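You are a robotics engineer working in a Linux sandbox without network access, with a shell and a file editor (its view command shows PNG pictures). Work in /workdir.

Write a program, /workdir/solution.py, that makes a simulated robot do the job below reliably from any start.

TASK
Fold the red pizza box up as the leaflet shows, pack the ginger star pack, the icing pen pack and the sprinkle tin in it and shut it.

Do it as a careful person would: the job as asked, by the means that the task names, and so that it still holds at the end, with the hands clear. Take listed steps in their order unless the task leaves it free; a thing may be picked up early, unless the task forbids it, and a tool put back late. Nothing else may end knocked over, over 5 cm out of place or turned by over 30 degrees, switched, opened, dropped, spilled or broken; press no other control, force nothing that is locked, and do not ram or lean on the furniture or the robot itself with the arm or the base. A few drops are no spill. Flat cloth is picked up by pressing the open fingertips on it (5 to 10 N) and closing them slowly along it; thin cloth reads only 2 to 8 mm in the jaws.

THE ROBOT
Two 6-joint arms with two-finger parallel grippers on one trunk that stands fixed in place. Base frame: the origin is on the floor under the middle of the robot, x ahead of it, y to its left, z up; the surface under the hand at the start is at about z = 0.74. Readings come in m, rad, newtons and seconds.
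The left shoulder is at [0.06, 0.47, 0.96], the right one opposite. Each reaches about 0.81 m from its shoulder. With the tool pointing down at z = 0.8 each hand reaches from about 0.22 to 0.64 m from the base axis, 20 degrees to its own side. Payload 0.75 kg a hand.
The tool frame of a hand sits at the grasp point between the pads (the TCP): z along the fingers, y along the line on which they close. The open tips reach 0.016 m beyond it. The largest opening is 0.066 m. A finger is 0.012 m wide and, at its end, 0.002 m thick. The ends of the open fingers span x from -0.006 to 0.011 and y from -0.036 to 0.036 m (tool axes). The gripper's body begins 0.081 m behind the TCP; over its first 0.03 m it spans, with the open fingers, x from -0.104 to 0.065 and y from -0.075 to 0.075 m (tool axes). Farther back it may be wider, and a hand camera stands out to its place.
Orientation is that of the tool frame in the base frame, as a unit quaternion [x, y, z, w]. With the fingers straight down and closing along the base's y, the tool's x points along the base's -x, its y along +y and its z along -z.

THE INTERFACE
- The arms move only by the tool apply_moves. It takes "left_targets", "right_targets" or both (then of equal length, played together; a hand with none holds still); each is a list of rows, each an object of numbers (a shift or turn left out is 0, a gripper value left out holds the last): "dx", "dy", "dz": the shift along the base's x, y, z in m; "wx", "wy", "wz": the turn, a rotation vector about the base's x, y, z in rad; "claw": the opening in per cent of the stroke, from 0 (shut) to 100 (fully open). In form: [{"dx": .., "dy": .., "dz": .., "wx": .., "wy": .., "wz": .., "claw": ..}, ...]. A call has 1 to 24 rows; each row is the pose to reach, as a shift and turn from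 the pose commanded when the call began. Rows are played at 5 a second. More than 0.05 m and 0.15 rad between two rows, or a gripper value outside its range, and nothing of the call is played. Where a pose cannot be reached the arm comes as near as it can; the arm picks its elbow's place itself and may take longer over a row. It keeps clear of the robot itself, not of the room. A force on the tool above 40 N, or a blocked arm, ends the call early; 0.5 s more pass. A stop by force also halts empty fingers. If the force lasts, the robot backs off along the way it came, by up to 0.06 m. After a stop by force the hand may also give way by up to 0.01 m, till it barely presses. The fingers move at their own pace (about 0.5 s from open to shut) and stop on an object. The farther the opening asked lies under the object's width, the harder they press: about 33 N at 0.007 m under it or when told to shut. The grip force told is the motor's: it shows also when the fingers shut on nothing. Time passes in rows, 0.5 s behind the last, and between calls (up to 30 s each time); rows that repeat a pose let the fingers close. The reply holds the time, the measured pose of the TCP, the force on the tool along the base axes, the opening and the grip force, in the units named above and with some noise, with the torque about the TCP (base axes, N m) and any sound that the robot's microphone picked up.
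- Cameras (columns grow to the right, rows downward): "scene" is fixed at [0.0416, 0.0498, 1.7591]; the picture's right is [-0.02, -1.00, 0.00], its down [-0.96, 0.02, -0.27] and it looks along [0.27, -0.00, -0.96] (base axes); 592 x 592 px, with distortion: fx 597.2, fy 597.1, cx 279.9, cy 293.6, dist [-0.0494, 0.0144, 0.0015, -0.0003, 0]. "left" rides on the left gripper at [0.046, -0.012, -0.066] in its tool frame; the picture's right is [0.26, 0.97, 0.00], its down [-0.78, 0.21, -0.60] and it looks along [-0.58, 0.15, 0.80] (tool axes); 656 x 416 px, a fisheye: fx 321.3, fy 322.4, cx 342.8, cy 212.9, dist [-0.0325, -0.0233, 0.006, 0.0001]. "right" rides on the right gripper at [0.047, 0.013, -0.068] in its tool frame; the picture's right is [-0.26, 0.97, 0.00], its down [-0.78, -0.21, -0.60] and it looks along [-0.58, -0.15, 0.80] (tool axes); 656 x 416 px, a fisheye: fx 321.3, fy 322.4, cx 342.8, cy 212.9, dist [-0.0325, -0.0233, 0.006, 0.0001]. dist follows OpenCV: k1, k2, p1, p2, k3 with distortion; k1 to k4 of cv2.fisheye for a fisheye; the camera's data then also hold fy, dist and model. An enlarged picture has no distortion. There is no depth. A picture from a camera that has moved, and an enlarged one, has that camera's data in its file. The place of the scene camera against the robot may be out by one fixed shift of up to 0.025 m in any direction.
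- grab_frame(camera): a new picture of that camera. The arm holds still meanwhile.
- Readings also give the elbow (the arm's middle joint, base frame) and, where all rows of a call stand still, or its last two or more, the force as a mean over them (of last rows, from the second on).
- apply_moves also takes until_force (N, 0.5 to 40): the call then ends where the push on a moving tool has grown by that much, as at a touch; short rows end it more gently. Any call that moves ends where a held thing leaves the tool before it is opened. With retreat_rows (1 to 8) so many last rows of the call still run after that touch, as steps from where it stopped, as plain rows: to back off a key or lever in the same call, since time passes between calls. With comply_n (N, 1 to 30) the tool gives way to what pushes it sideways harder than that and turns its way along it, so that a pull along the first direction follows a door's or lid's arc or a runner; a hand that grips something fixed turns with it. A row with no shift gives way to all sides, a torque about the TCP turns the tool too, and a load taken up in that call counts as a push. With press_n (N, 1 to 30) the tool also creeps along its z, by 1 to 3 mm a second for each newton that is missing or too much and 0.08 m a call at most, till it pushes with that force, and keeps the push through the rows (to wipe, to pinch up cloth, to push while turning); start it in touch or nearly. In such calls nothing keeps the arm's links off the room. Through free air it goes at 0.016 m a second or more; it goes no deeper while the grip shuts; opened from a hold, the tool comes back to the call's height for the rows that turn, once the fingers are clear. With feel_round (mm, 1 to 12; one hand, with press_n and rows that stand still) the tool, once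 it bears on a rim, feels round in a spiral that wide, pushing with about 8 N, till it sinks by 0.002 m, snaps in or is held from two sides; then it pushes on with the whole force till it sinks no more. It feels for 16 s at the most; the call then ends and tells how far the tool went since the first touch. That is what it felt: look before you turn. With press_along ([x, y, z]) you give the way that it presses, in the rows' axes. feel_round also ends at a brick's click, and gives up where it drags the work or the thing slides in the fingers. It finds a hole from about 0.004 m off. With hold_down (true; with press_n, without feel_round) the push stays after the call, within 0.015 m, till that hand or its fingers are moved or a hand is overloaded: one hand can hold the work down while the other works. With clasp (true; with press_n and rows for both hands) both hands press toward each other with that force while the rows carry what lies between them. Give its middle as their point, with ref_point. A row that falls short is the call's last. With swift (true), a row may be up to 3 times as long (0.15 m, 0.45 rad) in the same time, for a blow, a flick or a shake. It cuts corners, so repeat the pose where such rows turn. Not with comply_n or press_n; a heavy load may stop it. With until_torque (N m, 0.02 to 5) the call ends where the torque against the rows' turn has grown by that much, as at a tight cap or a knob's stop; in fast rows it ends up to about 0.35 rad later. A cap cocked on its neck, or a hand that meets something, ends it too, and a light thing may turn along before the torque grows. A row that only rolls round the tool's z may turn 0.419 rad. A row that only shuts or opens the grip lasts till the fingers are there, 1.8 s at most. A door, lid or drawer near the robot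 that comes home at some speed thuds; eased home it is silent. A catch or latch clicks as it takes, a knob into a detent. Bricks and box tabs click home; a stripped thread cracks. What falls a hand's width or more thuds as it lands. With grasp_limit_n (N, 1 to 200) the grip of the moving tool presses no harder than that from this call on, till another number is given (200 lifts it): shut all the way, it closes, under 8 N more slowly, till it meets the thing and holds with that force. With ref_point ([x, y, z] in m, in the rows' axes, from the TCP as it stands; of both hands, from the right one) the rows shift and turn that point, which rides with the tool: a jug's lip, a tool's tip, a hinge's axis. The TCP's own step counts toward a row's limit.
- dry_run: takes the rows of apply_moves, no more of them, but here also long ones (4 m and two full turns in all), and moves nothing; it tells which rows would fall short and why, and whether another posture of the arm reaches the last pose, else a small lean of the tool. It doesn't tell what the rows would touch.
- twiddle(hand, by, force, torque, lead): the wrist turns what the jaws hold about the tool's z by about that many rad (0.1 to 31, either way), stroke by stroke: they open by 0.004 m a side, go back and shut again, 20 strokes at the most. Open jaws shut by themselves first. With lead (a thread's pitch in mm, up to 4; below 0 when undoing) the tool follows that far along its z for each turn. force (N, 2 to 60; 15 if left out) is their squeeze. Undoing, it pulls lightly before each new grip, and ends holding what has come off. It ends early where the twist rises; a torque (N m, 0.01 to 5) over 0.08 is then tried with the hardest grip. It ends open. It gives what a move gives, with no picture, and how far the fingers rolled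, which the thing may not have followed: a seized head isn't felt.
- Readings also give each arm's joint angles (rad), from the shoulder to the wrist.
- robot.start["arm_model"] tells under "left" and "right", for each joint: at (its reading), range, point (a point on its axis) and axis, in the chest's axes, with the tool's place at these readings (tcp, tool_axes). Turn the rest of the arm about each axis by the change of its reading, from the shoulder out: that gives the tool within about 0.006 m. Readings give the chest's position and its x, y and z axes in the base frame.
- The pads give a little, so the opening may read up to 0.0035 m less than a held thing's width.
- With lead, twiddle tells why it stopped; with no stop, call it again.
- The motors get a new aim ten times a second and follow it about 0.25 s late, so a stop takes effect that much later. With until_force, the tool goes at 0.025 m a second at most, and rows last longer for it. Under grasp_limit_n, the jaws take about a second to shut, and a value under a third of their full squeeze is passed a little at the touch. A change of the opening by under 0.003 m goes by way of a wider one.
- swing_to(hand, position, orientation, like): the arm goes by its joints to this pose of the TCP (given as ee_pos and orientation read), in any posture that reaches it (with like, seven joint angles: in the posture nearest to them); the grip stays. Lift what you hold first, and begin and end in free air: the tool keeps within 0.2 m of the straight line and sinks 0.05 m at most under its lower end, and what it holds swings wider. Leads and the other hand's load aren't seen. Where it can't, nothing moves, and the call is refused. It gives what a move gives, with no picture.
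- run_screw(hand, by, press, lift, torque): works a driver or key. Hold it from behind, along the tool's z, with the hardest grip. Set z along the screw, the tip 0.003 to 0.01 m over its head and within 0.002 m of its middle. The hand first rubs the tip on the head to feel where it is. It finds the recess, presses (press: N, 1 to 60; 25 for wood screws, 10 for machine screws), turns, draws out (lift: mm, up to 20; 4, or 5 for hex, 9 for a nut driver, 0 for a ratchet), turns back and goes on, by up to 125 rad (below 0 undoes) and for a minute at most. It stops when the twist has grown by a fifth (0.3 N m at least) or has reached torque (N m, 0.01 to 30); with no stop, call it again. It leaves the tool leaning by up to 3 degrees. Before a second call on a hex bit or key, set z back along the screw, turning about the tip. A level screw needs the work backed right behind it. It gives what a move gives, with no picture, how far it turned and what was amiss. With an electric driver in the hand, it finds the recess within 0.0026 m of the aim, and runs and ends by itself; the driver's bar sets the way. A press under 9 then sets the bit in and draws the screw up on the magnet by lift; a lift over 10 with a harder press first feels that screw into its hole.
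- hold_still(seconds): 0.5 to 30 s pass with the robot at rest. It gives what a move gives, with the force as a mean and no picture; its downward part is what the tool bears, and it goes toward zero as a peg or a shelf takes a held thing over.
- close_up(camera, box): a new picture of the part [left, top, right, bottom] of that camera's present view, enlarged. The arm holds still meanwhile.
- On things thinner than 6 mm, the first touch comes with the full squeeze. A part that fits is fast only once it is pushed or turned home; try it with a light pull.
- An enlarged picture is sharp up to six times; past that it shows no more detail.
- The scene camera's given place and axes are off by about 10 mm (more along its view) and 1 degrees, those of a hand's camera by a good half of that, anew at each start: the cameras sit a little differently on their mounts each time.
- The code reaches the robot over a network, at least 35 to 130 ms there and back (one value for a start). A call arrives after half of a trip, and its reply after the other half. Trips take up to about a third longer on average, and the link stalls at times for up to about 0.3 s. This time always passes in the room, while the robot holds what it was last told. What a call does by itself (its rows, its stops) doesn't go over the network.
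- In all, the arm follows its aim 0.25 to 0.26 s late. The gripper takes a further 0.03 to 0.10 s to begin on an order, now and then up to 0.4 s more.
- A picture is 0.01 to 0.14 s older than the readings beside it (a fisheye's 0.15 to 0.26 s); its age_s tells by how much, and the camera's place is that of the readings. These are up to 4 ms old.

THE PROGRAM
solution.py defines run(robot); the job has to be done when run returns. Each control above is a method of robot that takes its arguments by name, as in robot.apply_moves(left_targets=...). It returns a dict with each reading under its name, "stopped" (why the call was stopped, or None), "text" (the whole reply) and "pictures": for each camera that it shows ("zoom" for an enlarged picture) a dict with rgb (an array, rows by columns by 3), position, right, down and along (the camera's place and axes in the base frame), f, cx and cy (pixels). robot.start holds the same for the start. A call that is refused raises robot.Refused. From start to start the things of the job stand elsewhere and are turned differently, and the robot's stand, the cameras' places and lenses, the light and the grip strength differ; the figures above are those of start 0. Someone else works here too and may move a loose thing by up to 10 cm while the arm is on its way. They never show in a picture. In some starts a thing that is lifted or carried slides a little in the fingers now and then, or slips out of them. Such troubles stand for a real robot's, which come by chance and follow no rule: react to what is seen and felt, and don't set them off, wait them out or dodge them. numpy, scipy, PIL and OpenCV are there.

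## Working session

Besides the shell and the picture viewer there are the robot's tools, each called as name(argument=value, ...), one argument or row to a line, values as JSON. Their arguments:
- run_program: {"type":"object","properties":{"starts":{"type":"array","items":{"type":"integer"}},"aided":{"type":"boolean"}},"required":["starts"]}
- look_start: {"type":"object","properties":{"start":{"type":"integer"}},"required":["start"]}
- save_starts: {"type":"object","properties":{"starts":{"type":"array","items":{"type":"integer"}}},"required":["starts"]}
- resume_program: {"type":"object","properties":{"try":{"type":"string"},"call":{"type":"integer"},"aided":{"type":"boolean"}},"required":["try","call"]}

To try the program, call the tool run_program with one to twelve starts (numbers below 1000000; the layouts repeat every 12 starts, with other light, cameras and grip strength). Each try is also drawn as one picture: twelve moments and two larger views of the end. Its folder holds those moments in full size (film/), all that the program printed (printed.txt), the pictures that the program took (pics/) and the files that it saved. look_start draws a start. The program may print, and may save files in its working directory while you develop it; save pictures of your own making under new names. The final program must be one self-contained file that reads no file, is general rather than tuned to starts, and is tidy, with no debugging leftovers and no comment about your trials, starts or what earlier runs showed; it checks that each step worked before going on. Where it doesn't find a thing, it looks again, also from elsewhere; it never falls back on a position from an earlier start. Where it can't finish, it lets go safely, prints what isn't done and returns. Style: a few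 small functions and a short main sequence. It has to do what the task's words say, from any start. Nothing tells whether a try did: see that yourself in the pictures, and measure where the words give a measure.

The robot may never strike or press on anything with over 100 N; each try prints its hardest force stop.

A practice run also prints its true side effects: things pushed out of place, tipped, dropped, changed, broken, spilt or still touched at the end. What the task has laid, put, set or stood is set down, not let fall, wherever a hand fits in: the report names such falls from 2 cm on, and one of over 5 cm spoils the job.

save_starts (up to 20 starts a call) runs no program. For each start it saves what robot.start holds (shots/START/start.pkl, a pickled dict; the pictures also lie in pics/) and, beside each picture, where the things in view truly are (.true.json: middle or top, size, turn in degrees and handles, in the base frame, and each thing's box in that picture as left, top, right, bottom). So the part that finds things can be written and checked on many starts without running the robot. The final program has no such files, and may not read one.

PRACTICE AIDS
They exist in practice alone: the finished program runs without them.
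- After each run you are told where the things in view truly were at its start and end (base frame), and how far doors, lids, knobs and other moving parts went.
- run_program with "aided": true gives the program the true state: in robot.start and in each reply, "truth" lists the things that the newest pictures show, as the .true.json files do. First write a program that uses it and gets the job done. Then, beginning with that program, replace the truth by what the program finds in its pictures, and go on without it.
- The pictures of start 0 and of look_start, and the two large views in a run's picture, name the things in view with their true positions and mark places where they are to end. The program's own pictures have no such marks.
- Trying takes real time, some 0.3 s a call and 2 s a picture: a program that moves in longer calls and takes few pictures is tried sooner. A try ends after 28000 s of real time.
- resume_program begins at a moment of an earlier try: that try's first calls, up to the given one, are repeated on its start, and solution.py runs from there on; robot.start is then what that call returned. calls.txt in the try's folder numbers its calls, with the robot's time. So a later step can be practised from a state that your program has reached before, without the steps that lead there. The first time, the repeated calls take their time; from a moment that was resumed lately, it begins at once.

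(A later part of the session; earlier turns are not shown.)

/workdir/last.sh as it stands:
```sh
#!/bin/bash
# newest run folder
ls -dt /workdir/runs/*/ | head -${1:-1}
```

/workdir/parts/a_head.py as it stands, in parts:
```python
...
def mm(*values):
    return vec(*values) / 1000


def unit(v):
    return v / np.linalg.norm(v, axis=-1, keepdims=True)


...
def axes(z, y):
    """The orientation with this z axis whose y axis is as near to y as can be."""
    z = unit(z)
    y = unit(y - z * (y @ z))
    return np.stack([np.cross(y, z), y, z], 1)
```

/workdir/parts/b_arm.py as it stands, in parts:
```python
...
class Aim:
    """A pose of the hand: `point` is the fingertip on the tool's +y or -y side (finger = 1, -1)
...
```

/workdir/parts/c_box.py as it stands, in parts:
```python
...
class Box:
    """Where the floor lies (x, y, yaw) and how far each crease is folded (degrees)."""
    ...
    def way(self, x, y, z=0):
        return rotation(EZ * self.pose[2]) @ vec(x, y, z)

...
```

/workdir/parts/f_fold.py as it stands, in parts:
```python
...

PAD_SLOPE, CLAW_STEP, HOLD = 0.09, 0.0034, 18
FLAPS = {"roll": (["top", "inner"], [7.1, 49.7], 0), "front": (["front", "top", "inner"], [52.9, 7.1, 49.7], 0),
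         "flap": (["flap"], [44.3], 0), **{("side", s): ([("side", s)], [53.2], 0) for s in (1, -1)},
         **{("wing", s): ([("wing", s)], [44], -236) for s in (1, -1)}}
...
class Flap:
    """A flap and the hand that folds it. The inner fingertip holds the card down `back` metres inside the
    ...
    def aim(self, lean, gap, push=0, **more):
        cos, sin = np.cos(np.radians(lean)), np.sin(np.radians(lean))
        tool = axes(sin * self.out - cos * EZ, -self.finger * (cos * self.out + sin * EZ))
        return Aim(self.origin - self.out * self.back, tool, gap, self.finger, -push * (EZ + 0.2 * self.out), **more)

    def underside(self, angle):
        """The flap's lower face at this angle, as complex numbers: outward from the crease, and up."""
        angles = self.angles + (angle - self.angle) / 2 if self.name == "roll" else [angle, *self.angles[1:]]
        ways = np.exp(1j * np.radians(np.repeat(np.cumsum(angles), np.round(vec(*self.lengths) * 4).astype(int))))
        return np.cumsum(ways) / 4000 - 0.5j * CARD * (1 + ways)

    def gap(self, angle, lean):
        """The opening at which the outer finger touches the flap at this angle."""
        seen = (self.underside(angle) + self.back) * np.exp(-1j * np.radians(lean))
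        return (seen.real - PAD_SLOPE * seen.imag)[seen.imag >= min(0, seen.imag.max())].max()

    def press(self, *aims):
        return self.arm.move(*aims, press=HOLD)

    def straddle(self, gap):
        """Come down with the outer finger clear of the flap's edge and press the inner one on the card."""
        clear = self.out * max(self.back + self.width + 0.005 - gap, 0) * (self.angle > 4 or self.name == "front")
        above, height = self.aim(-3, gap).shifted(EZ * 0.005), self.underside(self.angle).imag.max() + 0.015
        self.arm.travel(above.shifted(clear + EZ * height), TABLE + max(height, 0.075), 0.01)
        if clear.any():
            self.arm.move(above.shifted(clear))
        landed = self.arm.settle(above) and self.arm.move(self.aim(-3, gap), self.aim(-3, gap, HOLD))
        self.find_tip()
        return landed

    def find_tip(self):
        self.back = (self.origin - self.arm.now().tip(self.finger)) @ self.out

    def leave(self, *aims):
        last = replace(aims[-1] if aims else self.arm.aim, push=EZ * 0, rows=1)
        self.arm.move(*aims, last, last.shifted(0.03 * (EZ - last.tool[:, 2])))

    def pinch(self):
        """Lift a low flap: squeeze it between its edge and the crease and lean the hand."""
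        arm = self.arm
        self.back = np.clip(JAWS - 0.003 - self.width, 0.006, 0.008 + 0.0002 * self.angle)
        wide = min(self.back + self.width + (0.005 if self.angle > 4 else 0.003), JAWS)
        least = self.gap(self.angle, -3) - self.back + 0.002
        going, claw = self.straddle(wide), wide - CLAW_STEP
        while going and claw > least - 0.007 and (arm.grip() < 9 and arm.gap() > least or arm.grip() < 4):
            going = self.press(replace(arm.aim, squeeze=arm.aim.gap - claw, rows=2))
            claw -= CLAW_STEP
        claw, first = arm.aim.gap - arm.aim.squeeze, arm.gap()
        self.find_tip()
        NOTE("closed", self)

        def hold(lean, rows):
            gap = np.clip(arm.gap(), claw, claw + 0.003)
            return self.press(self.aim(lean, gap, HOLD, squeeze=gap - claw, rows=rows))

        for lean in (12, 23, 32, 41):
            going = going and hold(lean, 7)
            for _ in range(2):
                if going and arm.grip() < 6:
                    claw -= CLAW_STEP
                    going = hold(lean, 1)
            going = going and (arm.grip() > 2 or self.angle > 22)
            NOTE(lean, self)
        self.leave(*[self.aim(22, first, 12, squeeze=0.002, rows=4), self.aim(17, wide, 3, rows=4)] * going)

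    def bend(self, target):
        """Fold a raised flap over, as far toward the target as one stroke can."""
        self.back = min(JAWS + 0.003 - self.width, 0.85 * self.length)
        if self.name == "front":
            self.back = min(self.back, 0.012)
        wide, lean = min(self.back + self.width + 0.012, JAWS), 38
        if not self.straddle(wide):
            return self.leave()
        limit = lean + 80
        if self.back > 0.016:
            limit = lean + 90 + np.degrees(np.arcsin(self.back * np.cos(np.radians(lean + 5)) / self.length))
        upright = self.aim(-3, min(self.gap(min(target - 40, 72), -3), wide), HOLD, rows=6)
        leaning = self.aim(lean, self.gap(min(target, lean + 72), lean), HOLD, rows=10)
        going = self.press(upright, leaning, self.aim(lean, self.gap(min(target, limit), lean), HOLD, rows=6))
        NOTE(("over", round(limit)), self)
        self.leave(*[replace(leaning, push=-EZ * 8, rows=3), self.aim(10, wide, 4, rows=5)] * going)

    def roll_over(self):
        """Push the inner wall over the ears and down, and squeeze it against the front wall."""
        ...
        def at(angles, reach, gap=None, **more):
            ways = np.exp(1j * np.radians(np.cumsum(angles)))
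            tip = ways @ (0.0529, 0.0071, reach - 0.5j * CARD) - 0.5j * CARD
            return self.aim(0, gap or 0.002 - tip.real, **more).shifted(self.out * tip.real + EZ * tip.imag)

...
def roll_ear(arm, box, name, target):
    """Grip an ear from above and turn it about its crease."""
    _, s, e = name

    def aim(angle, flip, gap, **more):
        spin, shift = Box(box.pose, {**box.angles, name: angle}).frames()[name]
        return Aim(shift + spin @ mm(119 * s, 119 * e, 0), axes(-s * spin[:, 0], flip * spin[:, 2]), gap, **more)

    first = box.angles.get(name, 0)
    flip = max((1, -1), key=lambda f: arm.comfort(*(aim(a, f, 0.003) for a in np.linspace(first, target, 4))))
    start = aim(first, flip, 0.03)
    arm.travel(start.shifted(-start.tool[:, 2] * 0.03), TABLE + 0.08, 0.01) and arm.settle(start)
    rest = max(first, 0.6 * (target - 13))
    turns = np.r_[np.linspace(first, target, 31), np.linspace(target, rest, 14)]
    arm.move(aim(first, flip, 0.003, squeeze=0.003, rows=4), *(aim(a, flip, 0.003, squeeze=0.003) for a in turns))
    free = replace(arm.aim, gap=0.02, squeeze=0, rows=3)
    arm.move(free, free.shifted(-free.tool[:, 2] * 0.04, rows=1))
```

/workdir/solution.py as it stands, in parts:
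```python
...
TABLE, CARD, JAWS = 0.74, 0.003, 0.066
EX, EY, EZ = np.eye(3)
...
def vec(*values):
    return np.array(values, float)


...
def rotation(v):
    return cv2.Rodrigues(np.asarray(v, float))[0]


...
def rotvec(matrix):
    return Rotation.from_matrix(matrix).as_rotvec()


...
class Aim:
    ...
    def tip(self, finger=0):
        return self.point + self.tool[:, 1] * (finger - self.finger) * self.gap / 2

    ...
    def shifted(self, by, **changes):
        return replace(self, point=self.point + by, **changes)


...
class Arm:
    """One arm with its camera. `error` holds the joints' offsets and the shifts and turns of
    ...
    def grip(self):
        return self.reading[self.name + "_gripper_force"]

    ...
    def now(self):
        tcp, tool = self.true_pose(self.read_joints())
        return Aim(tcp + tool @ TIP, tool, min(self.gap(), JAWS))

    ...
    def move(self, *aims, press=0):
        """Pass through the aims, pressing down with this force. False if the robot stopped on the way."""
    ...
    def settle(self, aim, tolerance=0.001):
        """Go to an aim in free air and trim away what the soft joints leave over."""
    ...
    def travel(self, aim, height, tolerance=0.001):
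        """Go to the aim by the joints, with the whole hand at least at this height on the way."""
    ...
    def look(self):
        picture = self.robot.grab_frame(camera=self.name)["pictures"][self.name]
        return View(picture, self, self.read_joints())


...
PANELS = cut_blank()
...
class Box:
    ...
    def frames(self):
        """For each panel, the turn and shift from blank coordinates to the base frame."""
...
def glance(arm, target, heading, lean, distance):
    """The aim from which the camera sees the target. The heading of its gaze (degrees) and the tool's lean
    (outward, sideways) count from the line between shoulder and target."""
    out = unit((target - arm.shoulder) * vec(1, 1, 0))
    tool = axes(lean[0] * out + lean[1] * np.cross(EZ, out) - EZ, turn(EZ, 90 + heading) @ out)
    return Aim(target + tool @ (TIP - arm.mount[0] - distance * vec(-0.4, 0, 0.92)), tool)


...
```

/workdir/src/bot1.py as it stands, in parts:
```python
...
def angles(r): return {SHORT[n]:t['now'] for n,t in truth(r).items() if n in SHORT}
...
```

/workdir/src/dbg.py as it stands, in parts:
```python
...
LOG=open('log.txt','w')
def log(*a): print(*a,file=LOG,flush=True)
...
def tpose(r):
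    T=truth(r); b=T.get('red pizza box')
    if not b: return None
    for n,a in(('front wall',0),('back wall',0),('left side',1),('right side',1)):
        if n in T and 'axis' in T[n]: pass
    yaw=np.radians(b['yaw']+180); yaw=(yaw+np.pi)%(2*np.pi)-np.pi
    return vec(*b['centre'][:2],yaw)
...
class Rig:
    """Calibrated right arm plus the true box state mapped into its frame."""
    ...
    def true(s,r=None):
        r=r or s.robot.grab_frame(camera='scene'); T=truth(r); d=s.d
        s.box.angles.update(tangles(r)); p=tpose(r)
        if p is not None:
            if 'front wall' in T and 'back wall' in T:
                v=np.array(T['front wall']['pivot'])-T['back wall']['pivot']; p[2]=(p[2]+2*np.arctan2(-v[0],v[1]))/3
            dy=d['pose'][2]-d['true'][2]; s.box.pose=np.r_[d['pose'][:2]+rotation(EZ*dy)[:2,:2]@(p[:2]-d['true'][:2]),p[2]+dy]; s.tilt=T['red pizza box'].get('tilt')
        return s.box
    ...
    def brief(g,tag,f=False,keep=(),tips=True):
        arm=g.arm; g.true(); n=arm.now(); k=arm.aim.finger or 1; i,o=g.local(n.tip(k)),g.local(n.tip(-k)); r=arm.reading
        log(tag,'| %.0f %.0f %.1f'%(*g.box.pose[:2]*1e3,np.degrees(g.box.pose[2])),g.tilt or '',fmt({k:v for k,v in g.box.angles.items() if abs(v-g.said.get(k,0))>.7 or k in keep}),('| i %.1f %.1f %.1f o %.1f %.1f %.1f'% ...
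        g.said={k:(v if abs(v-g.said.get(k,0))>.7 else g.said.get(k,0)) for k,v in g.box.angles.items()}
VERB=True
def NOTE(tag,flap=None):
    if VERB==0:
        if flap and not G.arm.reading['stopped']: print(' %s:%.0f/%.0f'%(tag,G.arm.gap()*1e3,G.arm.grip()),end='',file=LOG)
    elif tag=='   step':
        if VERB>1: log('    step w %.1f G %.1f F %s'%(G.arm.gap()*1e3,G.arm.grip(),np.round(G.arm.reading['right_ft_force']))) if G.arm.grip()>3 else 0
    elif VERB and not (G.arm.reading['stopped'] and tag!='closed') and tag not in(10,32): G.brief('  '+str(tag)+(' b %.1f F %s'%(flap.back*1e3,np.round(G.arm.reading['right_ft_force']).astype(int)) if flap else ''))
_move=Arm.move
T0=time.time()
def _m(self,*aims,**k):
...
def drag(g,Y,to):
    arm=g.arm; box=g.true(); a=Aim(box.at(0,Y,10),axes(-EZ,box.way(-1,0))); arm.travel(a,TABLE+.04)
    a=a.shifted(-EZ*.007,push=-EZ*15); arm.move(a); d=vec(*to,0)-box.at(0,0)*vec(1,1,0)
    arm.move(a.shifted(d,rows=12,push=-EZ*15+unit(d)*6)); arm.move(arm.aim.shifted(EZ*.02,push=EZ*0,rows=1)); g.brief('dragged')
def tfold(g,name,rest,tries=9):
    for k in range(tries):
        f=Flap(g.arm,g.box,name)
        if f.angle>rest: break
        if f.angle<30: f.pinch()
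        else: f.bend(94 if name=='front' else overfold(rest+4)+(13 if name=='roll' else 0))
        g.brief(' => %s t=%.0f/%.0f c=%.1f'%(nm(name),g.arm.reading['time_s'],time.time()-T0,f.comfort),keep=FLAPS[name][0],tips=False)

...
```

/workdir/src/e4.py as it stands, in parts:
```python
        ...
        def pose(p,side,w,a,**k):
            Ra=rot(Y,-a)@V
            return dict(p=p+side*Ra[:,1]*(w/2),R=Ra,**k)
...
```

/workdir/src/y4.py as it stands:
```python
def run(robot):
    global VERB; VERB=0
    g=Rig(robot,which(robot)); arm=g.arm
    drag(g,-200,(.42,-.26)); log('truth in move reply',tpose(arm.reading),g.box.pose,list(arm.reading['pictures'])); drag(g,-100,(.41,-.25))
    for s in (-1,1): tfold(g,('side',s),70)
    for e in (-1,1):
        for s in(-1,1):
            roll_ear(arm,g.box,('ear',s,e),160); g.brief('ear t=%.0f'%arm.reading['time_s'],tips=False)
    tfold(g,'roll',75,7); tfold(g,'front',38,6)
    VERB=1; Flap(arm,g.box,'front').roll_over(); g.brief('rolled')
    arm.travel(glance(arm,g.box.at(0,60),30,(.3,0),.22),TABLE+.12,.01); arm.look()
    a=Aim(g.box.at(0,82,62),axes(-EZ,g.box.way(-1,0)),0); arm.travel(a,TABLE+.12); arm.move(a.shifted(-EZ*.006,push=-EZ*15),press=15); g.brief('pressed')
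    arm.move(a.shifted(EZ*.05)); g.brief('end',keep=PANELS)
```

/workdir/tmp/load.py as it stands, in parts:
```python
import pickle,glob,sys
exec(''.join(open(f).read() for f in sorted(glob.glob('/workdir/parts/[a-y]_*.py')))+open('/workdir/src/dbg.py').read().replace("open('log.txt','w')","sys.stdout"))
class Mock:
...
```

run_program(
  starts=[9,10],
  aided=true,
)

```text
start 9: the program crashed; ended at 45 s after 34 calls; force stops 0; side effects: kit box is still touched; picture: runs/039_start9/film.png
truly, at the start (base frame, m): red pizza box middle [0.419, 0.004, 0.741], turned -177.0 degrees; ginger star pack middle [0.592, 0.305, 0.753], turned -8.0 degrees; red pizza box inside top [0.419, 0.002, 0.743], turned -177.0 degrees; icing pen pack middle [0.437, 0.298, 0.75], turned -64.0 degrees; sprinkle tin middle [0.333, 0.263, 0.753], turned -107.0 degrees; red pizza box right back ear middle [0.317, -0.115, 0.741], turned to 0.0 degrees (shut 90.0, open 0.0); red pizza box right side middle [0.311, -0.002, 0.741], turned to -0.0 degrees (shut 90.0, open 0.0); red pizza box back wall middle [0.425, -0.109, 0.741], turned to -0.0 degrees (shut 90.0, open 0.0); red pizza box inner wall middle [0.409, 0.176, 0.741], turned to -0.0 degrees (shut 90.0, open 0.0); red pizza box right lid wing middle [0.334, -0.226, 0.741], turned to 0.0 degrees (shut 90.0, open 0.0); red pizza box right front ear middle [0.305, 0.11, 0.741], turned to -0.0 degrees (shut 90.0, open 0.0); red pizza box lid middle [0.431, -0.217, 0.741], turned to 0.0 degrees (shut 90.0, open 0.0); red pizza box wall top middle [0.411, 0.147, 0.741], turned to -0.0 degrees (shut 90.0, open 0.0); red pizza box front wall middle [0.412, 0.117, 0.741], turned to -0.0 degrees (shut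 90.0, open 0.0); red pizza box left back ear middle [0.533, -0.103, 0.741], turned to 0.0 degrees (shut 90.0, open 0.0); red pizza box left side middle [0.527, 0.01, 0.741], turned to -0.0 degrees (shut 90.0, open 0.0)
truly, at the end (base frame, m): red pizza box middle [0.41, -0.246, 0.741], turned -177.0 degrees; ginger star pack middle [0.592, 0.305, 0.753], turned -8.0 degrees; red pizza box inside top [0.41, -0.248, 0.743], turned -177.0 degrees; icing pen pack middle [0.437, 0.298, 0.75], turned -64.0 degrees; sprinkle tin middle [0.333, 0.263, 0.753], turned -107.0 degrees; red pizza box right side middle [0.303, -0.252, 0.748], turned to 15.0 degrees (shut 90.0, open 0.0); red pizza box right front ear middle [0.297, -0.139, 0.748], turned to 0.0 degrees (shut 90.0, open 0.0); red pizza box right back ear middle [0.309, -0.364, 0.748], turned to 0.2 degrees (shut 90.0, open 0.0); red pizza box front wall middle [0.404, -0.133, 0.742], turned to 0.4 degrees (shut 90.0, open 0.0); red pizza box back wall middle [0.416, -0.359, 0.742], turned to 0.1 degrees (shut 90.0, open 0.0); red pizza box wall top middle [0.403, -0.103, 0.742], turned to 0.0 degrees (shut 90.0, open 0.0); red pizza box inner wall middle [0.401, -0.074, 0.742], turned to 0.0 degrees (shut 90.0, open 0.0); red pizza box left side middle [0.518, -0.24, 0.742], turned to 0.2 degrees (shut 90.0, open 0.0); red pizza box left front ear middle [0.512, -0.128, 0.742], turned to 0.0 degrees (shut 90.0, open 0.0); red pizza box right lid wing middle [0.325, -0.476, 0.742], turned to 0.4 degrees (shut 90.0, open 0.0); red pizza box left back ear middle [0.524, -0.353, 0.742], turned to 0.2 degrees (shut 90.0, open 0.0)
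truly, parts that move: red pizza box right back ear turns from 90 (shut) to 0 (open) degrees: 0 at the start, 0 to 0.2 on the way, 0.2 at the end; red pizza box right side turns from 90 (shut) to 0 (open) degrees: -0 at the start, -0 to 40.7 on the way, 15 at the end; red pizza box back wall turns from 90 (shut) to 0 (open) degrees: -0 at the start, -0.1 to 0.2 on the way, 0.1 at the end; red pizza box inner wall turns from 90 (shut) to 0 (open) degrees: -0 at the start, -0 to -0 on the way, 0 at the end; red pizza box right lid wing turns from 90 (shut) to 0 (open) degrees: 0 at the start, 0 to 0.4 on the way, 0.4 at the end; red pizza box right front ear turns from 90 (shut) to 0 (open) degrees: -0 at the start, -0 to -0 on the way, 0 at the end; red pizza box lid turns from 90 (shut) to 0 (open) degrees: 0 at the start, 0 to 0.1 on the way, 0 at the end; red pizza box wall top turns from 90 (shut) to 0 (open) degrees: -0 at the start, -0 to -0 on the way, 0 at the end
Traceback (most recent call last):
  File "solution.py", line 813, in run
    for s in (-1,1): tfold(g,('side',s),70)
                     ~~~~~^^^^^^^^^^^^^^^^^
  File "solution.py", line 801, in tfold
    if f.angle<30: f.pinch()
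                   ~~~~~~~^^
  File "solution.py", line 650, in pinch
    self.leave(*[self.aim(22, first, 12, squeeze=0.002, rows=4), self.aim(17, wide, 3, rows=4)] * going)
                ~~~~~~~~~~~~~~~~~~~~~~~~~~~~~~~~~~~~~~~~~~~~~~~~~~~~~~~~~~~~~~~~~~~~~~~~~~~~~~~~^~~~~~~
TypeError: can't multiply sequence by non-int of type 'numpy.bool'

start 10: the program crashed; ended at 158 s after 109 calls; force stops 0; side effects: kit box is still touched; kit box right side is still touched; picture: runs/039_start10/film.png
truly, at the start (base frame, m): red pizza box middle [0.398, -0.049, 0.741], turned -174.0 degrees; ginger star pack middle [0.539, 0.25, 0.753], turned 175.0 degrees; red pizza box inside top [0.398, -0.05, 0.743], turned -174.0 degrees; icing pen pack middle [0.408, 0.267, 0.75], turned -91.0 degrees; sprinkle tin middle [0.32, 0.227, 0.753], turned 15.0 degrees; red pizza box right side middle [0.291, -0.06, 0.741], turned to -0.0 degrees (shut 90.0, open 0.0); red pizza box front wall middle [0.387, 0.064, 0.741], turned to -0.0 degrees (shut 90.0, open 0.0); red pizza box right front ear middle [0.279, 0.052, 0.741], turned to -0.0 degrees (shut 90.0, open 0.0); red pizza box back wall middle [0.41, -0.161, 0.741], turned to -0.0 degrees (shut 90.0, open 0.0); red pizza box right back ear middle [0.302, -0.172, 0.741], turned to 0.0 degrees (shut 90.0, open 0.0); red pizza box wall top middle [0.384, 0.094, 0.741], turned to -0.0 degrees (shut 90.0, open 0.0); red pizza box left side middle [0.506, -0.038, 0.741], turned to -0.0 degrees (shut 90.0, open 0.0); red pizza box inner wall middle [0.381, 0.123, 0.741], turned to -0.0 degrees (shut 90.0, open 0.0); red pizza box left front ear middle [0.494, 0.074, 0.741], turned to -0.0 degrees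 (shut 90.0, open 0.0); red pizza box left back ear middle [0.517, -0.15, 0.741], turned to 0.0 degrees (shut 90.0, open 0.0); red pizza box lid middle [0.421, -0.269, 0.741], turned to 0.0 degrees (shut 90.0, open 0.0)
truly, at the end (base frame, m): red pizza box middle [0.432, -0.25, 0.741], turned -175.0 degrees; ginger star pack middle [0.539, 0.25, 0.753], turned 175.0 degrees; red pizza box inside top [0.432, -0.251, 0.743], turned -175.0 degrees; icing pen pack middle [0.408, 0.267, 0.75], turned -91.0 degrees; sprinkle tin middle [0.32, 0.227, 0.753], turned 15.0 degrees; red pizza box right side middle [0.362, -0.255, 0.765], turned to 117.2 degrees (shut 90.0, open 0.0); red pizza box right front ear middle [0.353, -0.143, 0.765], turned to -0.1 degrees (shut 90.0, open 0.0); red pizza box right back ear middle [0.372, -0.368, 0.765], turned to 0.2 degrees (shut 90.0, open 0.0); red pizza box front wall middle [0.422, -0.137, 0.742], turned to 0.8 degrees (shut 90.0, open 0.0); red pizza box back wall middle [0.441, -0.363, 0.742], turned to 0.1 degrees (shut 90.0, open 0.0); red pizza box wall top middle [0.42, -0.107, 0.742], turned to -0.1 degrees (shut 90.0, open 0.0); red pizza box left side middle [0.539, -0.241, 0.742], turned to 0.2 degrees (shut 90.0, open 0.0); red pizza box inner wall middle [0.417, -0.078, 0.743], turned to -0.0 degrees (shut 90.0, open 0.0); red pizza box left front ear middle [0.53, -0.129, 0.742], turned to 0.2 degrees (shut 90.0, open 0.0); red pizza box left back ear middle [0.548, -0.353, 0.742], turned to 0.1 degrees (shut 90.0, open 0.0); red pizza box right lid wing middle [0.353, -0.482, 0.742], turned to 0.3 degrees (shut 90.0, open 0.0)
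truly, parts that move: red pizza box right side turns from 90 (shut) to 0 (open) degrees: -0 at the start, -0 to 117.2 on the way, 117.2 at the end; red pizza box front wall turns from 90 (shut) to 0 (open) degrees: -0 at the start, -0 to 0.8 on the way, 0.8 at the end; red pizza box right front ear turns from 90 (shut) to 0 (open) degrees: -0 at the start, -0.1 to 0.1 on the way, -0.1 at the end; red pizza box back wall turns from 90 (shut) to 0 (open) degrees: -0 at the start, -0.1 to 0.2 on the way, 0.1 at the end; red pizza box right back ear turns from 90 (shut) to 0 (open) degrees: 0 at the start, 0 to 0.2 on the way, 0.2 at the end; red pizza box wall top turns from 90 (shut) to 0 (open) degrees: -0 at the start, -0.1 to -0 on the way, -0.1 at the end; red pizza box left side turns from 90 (shut) to 0 (open) degrees: -0 at the start, -0 to 0.2 on the way, 0.2 at the end; red pizza box inner wall turns from 90 (shut) to 0 (open) degrees: -0 at the start, -0 to -0 on the way, -0 at the end
Traceback (most recent call last):
  File "solution.py", line 813, in run
    for s in (-1,1): tfold(g,('side',s),70)
                     ~~~~~^^^^^^^^^^^^^^^^^
  File "solution.py", line 801, in tfold
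    if f.angle<30: f.pinch()
                   ~~~~~~~^^
  File "solution.py", line 650, in pinch
    self.leave(*[self.aim(22, first, 12, squeeze=0.002, rows=4), self.aim(17, wide, 3, rows=4)] * going)
                ~~~~~~~~~~~~~~~~~~~~~~~~~~~~~~~~~~~~~~~~~~~~~~~~~~~~~~~~~~~~~~~~~~~~~~~~~~~~~~~~^~~~~~~
TypeError: can't multiply sequence by non-int of type 'numpy.bool'
```

```bash
cd /workdir; for d in $(./last.sh 2); do echo $d; cat $d/log.txt; done
```

```text
/workdir/runs/039_start10/
dragged | 426 -220 3.9   | i -33.9 -244.4 21.7 o 31.9 -242.6 21.8 w 65.8 G 0.1  
truth in move reply [ 0.433  -0.22    0.0698] [ 0.4264 -0.2205  0.0681] []
dragged | 408 -248 3.9   | i -32.4 -104.7 22.0 o 33.6 -104.6 21.7 w 66.2 G 0.0  
 closed:55/11 12:55/11 23:54/9 32:53/7  STOP stopped in row 1 (right hand): the held thing left the tool; the commanded pose is now the measured one []
 => side- t=52/44 c=0.9 | 410 -248 3.9  side-=16   
 closed:50/11 12:49/9 23:49/8 32:45/8 41:45/12 => side- t=88/73 c=0.9 | 417 -249 3.9  side-=23   
 closed:54/10 12:49/6 23:46/9 32:42/8 41:42/10 => side- t=123/102 c=0.9 | 425 -250 4.5  side-=28   
 closed:44/6 12:36/2 23:29/0 32:20/0 41:12/0/workdir/runs/039_start9/
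dragged | 422 -204 2.9   | i -39.6 -258.5 22.4 o 26.4 -258.4 22.6 w 66.0 G 0.1  
truth in move reply [ 0.418  -0.202   0.0524] [ 0.4222 -0.2041  0.0502] []
dragged | 412 -248 2.9   | i -35.6 -107.5 22.2 o 30.4 -107.6 22.1 w 66.0 G 0.1  
 closed:61/13 12:60/11 23:60/7 32:48/0 41:48/0
```

```bash
cd /workdir
python3 - <<'E'
s=open('parts/f_fold.py').read()
old=s[s.index('    def straddle'):s.index('    def find_tip')]
new='''    def straddle(self, gap):
        """Come down with the outer finger clear of the flap's edge and press the inner one on the card."""
        above, height = self.aim(-3, gap).shifted(EZ * 0.005), self.underside(self.angle).imag.max() + 0.015
        need = self.back + self.width + 0.006 if height > 0.02 else gap
        clear = above.shifted(self.out * max(need - JAWS, 0), gap=min(max(need, gap + CLAW_STEP * (need > gap)), JAWS))
        self.arm.travel(clear.shifted(EZ * height), TABLE + max(height, 0.075), 0.01)
        landed = self.arm.move(clear, above) and self.arm.settle(above) and \\
            self.arm.move(self.aim(-3, gap), self.aim(-3, gap, HOLD)) and self.press(self.aim(-3, gap, HOLD, rows=2))
        self.find_tip()
        return landed

'''
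s=s.replace(old,new)
old=s[s.index('    def pinch'):s.index('    def bend')]
new='''    def pinch(self):
        """Lift a low flap: squeeze it between its edge and the crease and lean the hand."""
        arm, low = self.arm, self.angle < 4
        self.back = np.clip(JAWS - 0.003 - self.width, 0.006, 0.008 + 0.0001 * self.angle)
        wide = min(self.gap(self.angle, -3) + (0.003 if low else 0.002), JAWS)
        going = self.straddle(wide)
        for squeeze in 0.0025 + wide - self.gap(self.angle, -3) + CLAW_STEP * np.arange(3):
            if going and arm.grip() < (8 if low else 4):
                going = self.press(replace(arm.aim, squeeze=max(squeeze, CLAW_STEP), rows=2))
                NOTE("closed", self)
        if not going:
            return self.leave()
        claw, first = arm.aim.gap - arm.aim.squeeze, arm.gap()
        self.find_tip()
        path = []
        for lean in np.linspace(-1, LEAN, 24):
            shrink = max(self.back, 0) * (np.cos(np.radians(self.angle)) - np.cos(np.radians(self.angle + 1.1 * lean + 3)))
            held = claw - CLAW_STEP * np.floor(shrink / CLAW_STEP + 0.45)
            path.append(self.aim(lean, first - shrink, HOLD, squeeze=first - shrink - held))
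        going = self.press(*path)
        NOTE("leant", self)
        self.leave(*[self.aim(22, first, 12, squeeze=0.002, rows=4), self.aim(17, wide + 0.002, 3, rows=3)] * going)

'''
s=s.replace(old,new).replace("PAD_SLOPE, CLAW_STEP, HOLD = 0.09, 0.0034, 18","PAD_SLOPE, CLAW_STEP, HOLD, LEAN = 0.09, 0.0034, 18, 42")
open('parts/f_fold.py','w').write(s)
s=open('src/dbg.py').read()
s=s.replace("r=r or s.robot.grab_frame(camera='scene');","r=r or s.arm.reading;")
old=s[s.index("def NOTE("):s.index("_move=Arm.move")]
s=s.replace(old,"""def NOTE(tag,flap=None):
    if VERB==0:
        if flap:
            box=G.true(); f=Flap.__new__(Flap); p=PANELS[FLAPS[flap.name][0][0]]; sp,sh=box.frames()[p.parent]
            b=(sh+sp@p.pivot-G.arm.now().tip(flap.finger))@flap.out
            print(' %s:%s b%.0f w%.0f G%.0f,'%(tag,'/'.join('%.0f'%box.angles.get(n,0) for n in FLAPS[flap.name][0]),b*1e3,G.arm.gap()*1e3,G.arm.grip()),end='',file=LOG)
    else: G.brief('  '+str(tag)+(' F %s'%(np.round(G.arm.reading['right_ft_force']).astype(int)) if flap else ''))
""")
s=s.replace("arm.move(arm.aim.shifted(EZ*.02,push=EZ*0,rows=1)); g.brief('dragged')","arm.move(arm.aim.shifted(EZ*.02,push=EZ*0,rows=1)); g.true(g.robot.grab_frame(camera='scene')); g.brief('dragged',tips=False)")
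s=s.replace("T0=time.time()","T0=time.time(); log('began',time.strftime('%H:%M:%S'))")
open('src/dbg.py','w').write(s)
s=open('src/y4.py').read()
s=s.replace(" log('truth in move reply',tpose(arm.reading),g.box.pose,list(arm.reading['pictures']));","")
s=s.replace("    for e in (-1,1):","    arm.travel(glance(arm,g.box.at(0,0),30,(.3,0),.25),TABLE+.12,.01); arm.look()\n    for e in (-1,1):")
open('src/y4.py','w').write(s)
E
cat > tmp/dry.py <<'E'
# offline smoke test: python3 tmp/dry.py  (ideal arm, fake box that folds a bit each stroke)
import pickle,numpy as np,os
os.chdir('/workdir/tmp')
src=open('/workdir/solution.py').read(); exec(src)
class Fake:
    def __init__(s,n):
        s.start=pickle.load(open(f'/workdir/shots/{n}/start.pkl','rb')); s.r=dict(s.start,stopped=None,text='',truth=[]); s.start['truth']=[]; s.n=0
    def apply_moves(s,left_targets=None,right_targets=None,**k):
        s.n+=1
        for nm_,rows in(('left',left_targets),('right',right_targets)):
            if not rows: continue
            assert len(rows)<=24; prev=np.zeros(6)
            for r in rows:
                v=np.array([r[k] for k in('dx','dy','dz','wx','wy','wz')]); assert np.linalg.norm((v-prev)[:3])<.05,(v,prev); assert np.linalg.norm(rotvec(rotation(v[3:])@rotation(prev[3:]).T))<.15; prev=v
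            s.r=dict(s.r); s.r[nm_+'_ee_pos']=np.array(s.r[nm_+'_ee_pos'])+v[:3]; s.r[nm_+'_orientation']=Rotation.from_matrix(rotation(v[3:])@Rotation.from_quat(s.r[nm_+'_orientation']).as_matrix()).as_quat(); s.r[nm_+'_grip_width']=r['claw']*.00066; s.r['time_s']+=len(rows)*.2+.5
        return s.r
    def grab_frame(s,camera): return dict(pictures=s.start['pictures'],truth=[])
    def hold_still(s,seconds): return s.r
E
cat >> tmp/dry.py <<'E'
if __name__=='__main__':
    rb=Fake(9); VERB=0; g=Rig(rb,'9'); g.box.pose=vec(.42,-.25,0)
    for n,a in((('side',1),0),(('side',-1),15),(('side',1),33),('roll',0),('front',0),('front',35)):
        g.box.angles={n:a,'top':80*(n=='front')}; f=Flap(g.arm,g.box,n); f.pinch() if a<30 else f.bend(94 if n=='front' else 150); print(n,a,rb.n,rb.r['time_s'])
    Flap(g.arm,g.box,'front').roll_over(); g.box.angles={('side',1):75}; roll_ear(g.arm,g.box,('ear',1,1),160); print(rb.n,rb.r['time_s'])
E
./mk.sh src/y4.py; python3 tmp/dry.py
```

```text
('side', 1) 0 16 25.199999999999996
('side', -1) 15 36 49.6
('side', 1) 33 49 68.50000000000001
roll 0 66 94.00000000000004
front 0 81 114.30000000000008
front 35 93 132.10000000000008
Traceback (most recent call last):
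  File "/workdir/tmp/dry.py", line 23, in <module>
    Flap(g.arm,g.box,'front').roll_over(); g.box.angles={('side',1):75}; roll_ear(g.arm,g.box,('ear',1,1),160); print(rb.n,rb.r['time_s'])
                                                                         ~~~~~~~~^^^^^^^^^^^^^^^^^^^^^^^^^^^^^
  File "<string>", line 706, in roll_ear
  File "<string>", line 247, in travel
Failed: the right arm finds no way to [ 0.519 -0.131  0.807]
```

```bash
cd /workdir; python3 - <<'E'
s=open('parts/f_fold.py').read()
old=s[s.index('    def aim(angle, flip'):s.index('    first = box.angles.get(name, 0)')]
new='''    def aim(angle, flip, gap, side=90, **more):
        spin, shift = Box(box.pose, {("side", s): side, name: angle}).frames()[name]
        return Aim(shift + spin @ mm(119 * s, 119 * e, 0), axes(-EZ, flip * spin[:, 2]), gap, **more)

'''
s=s.replace(old,new).replace("start = aim(first, flip, 0.03)","start = aim(first, flip, 0.03, box.angles[\"side\", s])")
s=s.replace("arm.move(aim(first, flip, 0.003, squeeze=0.003, rows=4), *(","arm.move(replace(start, gap=0.003, squeeze=0.003, rows=4), *(")
open('parts/f_fold.py','w').write(s)
s=open('src/dbg.py').read()
s=s.replace("a=Aim(box.at(0,Y,10),axes(-EZ,box.way(-1,0))); arm.travel(a,TABLE+.04)","a=Aim(box.at(0,Y,10),axes(-EZ,box.way(-1,0))); arm.travel(a,TABLE+.09,.004)")
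s=s.replace("arm.move(a.shifted(d,rows=12,push=-EZ*15+unit(d)*6));","arm.move(a.shifted(d*1.1,rows=max(int(np.linalg.norm(d)/.015),4),push=-EZ*15+unit(d)*6),press=15);")
s+='''def near(g,to,tol=.015):
    if np.linalg.norm(g.true().pose[:2]-to)>tol: drag(g,-40,to)
'''
open('src/dbg.py','w').write(s)
s=open('src/y4.py').read()
s=s.replace("drag(g,-100,(.41,-.25))","near(g,(.41,-.25))").replace("for s in (-1,1): tfold(g,('side',s),70)","for s in (-1,1): tfold(g,('side',s),70); near(g,(.41,-.25))")
s=s.replace("tfold(g,'roll',75,7); tfold(g,'front',38,6)","near(g,(.41,-.24)); tfold(g,'roll',75,7); near(g,(.41,-.22),.03); tfold(g,'front',38,6)")
open('src/y4.py','w').write(s)
E
./mk.sh src/y4.py; python3 tmp/dry.py | tail -1
```

```text
123 183.70000000000013
```

run_program(
  starts=[9,10],
  aided=true,
)

```text
start 9: the program ran to its end; ended at 725 s after 409 calls; force stops 1, the hardest at 40 N; side effects: none; picture: runs/040_start9/film.png
truly, at the start (base frame, m): red pizza box middle [0.419, 0.004, 0.741], turned -177.0 degrees; ginger star pack middle [0.592, 0.305, 0.753], turned -8.0 degrees; red pizza box inside top [0.419, 0.002, 0.743], turned -177.0 degrees; icing pen pack middle [0.437, 0.298, 0.75], turned -64.0 degrees; sprinkle tin middle [0.333, 0.263, 0.753], turned -107.0 degrees; red pizza box right back ear middle [0.317, -0.115, 0.741], turned to 0.0 degrees (shut 90.0, open 0.0); red pizza box right side middle [0.311, -0.002, 0.741], turned to -0.0 degrees (shut 90.0, open 0.0); red pizza box back wall middle [0.425, -0.109, 0.741], turned to -0.0 degrees (shut 90.0, open 0.0); red pizza box inner wall middle [0.409, 0.176, 0.741], turned to -0.0 degrees (shut 90.0, open 0.0); red pizza box right lid wing middle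 [0.334, -0.226, 0.741], turned to 0.0 degrees (shut 90.0, open 0.0); red pizza box right front ear middle [0.305, 0.11, 0.741], turned to -0.0 degrees (shut 90.0, open 0.0); red pizza box lid middle [0.431, -0.217, 0.741], turned to 0.0 degrees (shut 90.0, open 0.0); red pizza box wall top middle [0.411, 0.147, 0.741], turned to -0.0 degrees (shut 90.0, open 0.0); red pizza box front wall middle [0.412, 0.117, 0.741], turned to -0.0 degrees (shut 90.0, open 0.0); red pizza box left back ear middle [0.533, -0.103, 0.741], turned to 0.0 degrees (shut 90.0, open 0.0); red pizza box left side middle [0.527, 0.01, 0.741], turned to -0.0 degrees (shut 90.0, open 0.0)
truly, at the end (base frame, m): red pizza box middle [0.457, -0.259, 0.742], turned -126.0 degrees; ginger star pack middle [0.592, 0.305, 0.753], turned -8.0 degrees; red pizza box inside top [0.458, -0.26, 0.743], turned -126.0 degrees; icing pen pack middle [0.437, 0.298, 0.75], turned -64.0 degrees; sprinkle tin middle [0.333, 0.263, 0.753], turned -107.0 degrees; red pizza box left front ear middle [0.418, -0.151, 0.776], turned to 69.0 degrees (shut 90.0, open 0.0); red pizza box right front ear middle [0.327, -0.261, 0.775], turned to 44.8 degrees (shut 90.0, open 0.0); red pizza box inner wall middle [0.328, -0.166, 0.769], turned to -1.0 degrees (shut 90.0, open 0.0); red pizza box front wall middle [0.365, -0.193, 0.742], turned to -0.2 degrees (shut 90.0, open 0.0); red pizza box wall top middle [0.342, -0.176, 0.744], turned to 55.9 degrees (shut 90.0, open 0.0); red pizza box left side middle [0.51, -0.185, 0.767], turned to 69.8 degrees (shut 90.0, open 0.0); red pizza box right side middle [0.401, -0.336, 0.764], turned to 59.0 degrees (shut 90.0, open 0.0); red pizza box left back ear middle [0.57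, -0.26, 0.776], turned to 70.7 degrees (shut 90.0, open 0.0); red pizza box right back ear middle [0.497, -0.387, 0.773], turned to 35.3 degrees (shut 90.0, open 0.0); red pizza box back wall middle [0.549, -0.325, 0.742], turned to 0.0 degrees (shut 90.0, open 0.0); red pizza box lid middle [0.636, -0.388, 0.741], turned to 0.0 degrees (shut 90.0, open 0.0)
truly, parts that move: red pizza box right back ear turns from 90 (shut) to 0 (open) degrees: 0 at the start, -1.5 to 76.5 on the way, 35.3 at the end; red pizza box right side turns from 90 (shut) to 0 (open) degrees: -0 at the start, -0 to 132.2 on the way, 59 at the end; red pizza box back wall turns from 90 (shut) to 0 (open) degrees: -0 at the start, -2.6 to 4.3 on the way, 0 at the end; red pizza box inner wall turns from 90 (shut) to 0 (open) degrees: -0 at the start, -1.2 to 12.5 on the way, -1 at the end; red pizza box right lid wing turns from 90 (shut) to 0 (open) degrees: 0 at the start, 0 to 0.7 on the way, 0.5 at the end; red pizza box right front ear turns from 90 (shut) to 0 (open) degrees: -0 at the start, -0.2 to 86.8 on the way, 44.8 at the end; red pizza box lid turns from 90 (shut) to 0 (open) degrees: 0 at the start, -0.7 to 0.3 on the way, 0 at the end; red pizza box wall top turns from 90 (shut) to 0 (open) degrees: -0 at the start, -0.3 to 139.3 on the way, 55.9 at the end

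start 10: the program crashed; ended at 322 s after 181 calls; force stops 0; side effects: none; picture: runs/040_start10/film.png
truly, at the start (base frame, m): red pizza box middle [0.398, -0.049, 0.741], turned -174.0 degrees; ginger star pack middle [0.539, 0.25, 0.753], turned 175.0 degrees; red pizza box inside top [0.398, -0.05, 0.743], turned -174.0 degrees; icing pen pack middle [0.408, 0.267, 0.75], turned -91.0 degrees; sprinkle tin middle [0.32, 0.227, 0.753], turned 15.0 degrees; red pizza box right side middle [0.291, -0.06, 0.741], turned to -0.0 degrees (shut 90.0, open 0.0); red pizza box front wall middle [0.387, 0.064, 0.741], turned to -0.0 degrees (shut 90.0, open 0.0); red pizza box right front ear middle [0.279, 0.052, 0.741], turned to -0.0 degrees (shut 90.0, open 0.0); red pizza box back wall middle [0.41, -0.161, 0.741], turned to -0.0 degrees (shut 90.0, open 0.0); red pizza box right back ear middle [0.302, -0.172, 0.741], turned to 0.0 degrees (shut 90.0, open 0.0); red pizza box wall top middle [0.384, 0.094, 0.741], turned to -0.0 degrees (shut 90.0, open 0.0); red pizza box left side middle [0.506, -0.038, 0.741], turned to -0.0 degrees (shut 90.0, open 0.0); red pizza box inner wall middle [0.381, 0.123, 0.741], turned to -0.0 degrees (shut 90.0, open 0.0); red pizza box left front ear middle [0.494, 0.074, 0.741], turned to -0.0 degrees (shut 90.0, open 0.0); red pizza box left back ear middle [0.517, -0.15, 0.741], turned to 0.0 degrees (shut 90.0, open 0.0); red pizza box lid middle [0.421, -0.269, 0.741], turned to 0.0 degrees (shut 90.0, open 0.0)
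truly, at the end (base frame, m): red pizza box middle [0.533, -0.116, 0.742], turned 99.0 degrees; ginger star pack middle [0.539, 0.25, 0.753], turned 175.0 degrees; red pizza box inside top [0.531, -0.116, 0.744], turned 99.0 degrees; icing pen pack middle [0.408, 0.267, 0.75], turned -91.0 degrees; sprinkle tin middle [0.32, 0.227, 0.753], turned 15.0 degrees; red pizza box left back ear middle [0.44, -0.231, 0.765], turned to -21.7 degrees (shut 90.0, open 0.0); red pizza box left side middle [0.547, -0.204, 0.768], turned to 73.4 degrees (shut 90.0, open 0.0); red pizza box back wall middle [0.421, -0.133, 0.743], turned to -0.6 degrees (shut 90.0, open 0.0); red pizza box left lid wing middle [0.327, -0.248, 0.742], turned to 0.8 degrees (shut 90.0, open 0.0); red pizza box lid middle [0.314, -0.151, 0.742], turned to -0.2 degrees (shut 90.0, open 0.0); red pizza box right back ear middle [0.422, -0.065, 0.775], turned to 50.5 degrees (shut 90.0, open 0.0); red pizza box right side middle [0.519, -0.027, 0.768], turned to 72.6 degrees (shut 90.0, open 0.0); red pizza box left front ear middle [0.658, -0.186, 0.767], turned to -0.8 degrees (shut 90.0, open 0.0); red pizza box right lid wing middle [0.296, -0.055, 0.742], turned to 0.8 degrees (shut 90.0, open 0.0); red pizza box lid flap middle [0.212, -0.167, 0.741], turned to 0.3 degrees (shut 90.0, open 0.0); red pizza box front wall middle [0.645, -0.098, 0.742], turned to 0.5 degrees (shut 90.0, open 0.0)
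truly, parts that move: red pizza box right side turns from 90 (shut) to 0 (open) degrees: -0 at the start, -0 to 135.2 on the way, 72.6 at the end; red pizza box front wall turns from 90 (shut) to 0 (open) degrees: -0 at the start, -0 to 2.1 on the way, 0.5 at the end; red pizza box right front ear turns from 90 (shut) to 0 (open) degrees: -0 at the start, -2.5 to 3.8 on the way, 2.2 at the end; red pizza box back wall turns from 90 (shut) to 0 (open) degrees: -0 at the start, -0.6 to 3 on the way, -0.6 at the end; red pizza box right back ear turns from 90 (shut) to 0 (open) degrees: 0 at the start, -2.5 to 98.3 on the way, 50.5 at the end; red pizza box wall top turns from 90 (shut) to 0 (open) degrees: -0 at the start, -0.1 to 0.1 on the way, -0.1 at the end; red pizza box left side turns from 90 (shut) to 0 (open) degrees: -0 at the start, -0 to 133.2 on the way, 73.4 at the end; red pizza box inner wall turns from 90 (shut) to 0 (open) degrees: -0 at the start, -0.1 to -0 on the way, -0.1 at the end
Traceback (most recent call last):
  File "solution.py", line 815, in run
    roll_ear(arm,g.box,('ear',s,e),160); g.brief('ear t=%.0f'%arm.reading['time_s'],tips=False)
    ~~~~~~~~^^^^^^^^^^^^^^^^^^^^^^^^^^^
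  File "solution.py", line 706, in roll_ear
    arm.travel(start.shifted(-start.tool[:, 2] * 0.03), TABLE + 0.08, 0.01) and arm.settle(start)
    ~~~~~~~~~~^^^^^^^^^^^^^^^^^^^^^^^^^^^^^^^^^^^^^^^^^^^^^^^^^^^^^^^^^^^^^
  File "solution.py", line 247, in travel
    raise Failed(f"the {self.name} arm finds no way to {aim.point.round(3)}")
<run_path>.Failed: the right arm finds no way to [ 0.631 -0.009  0.808]
```

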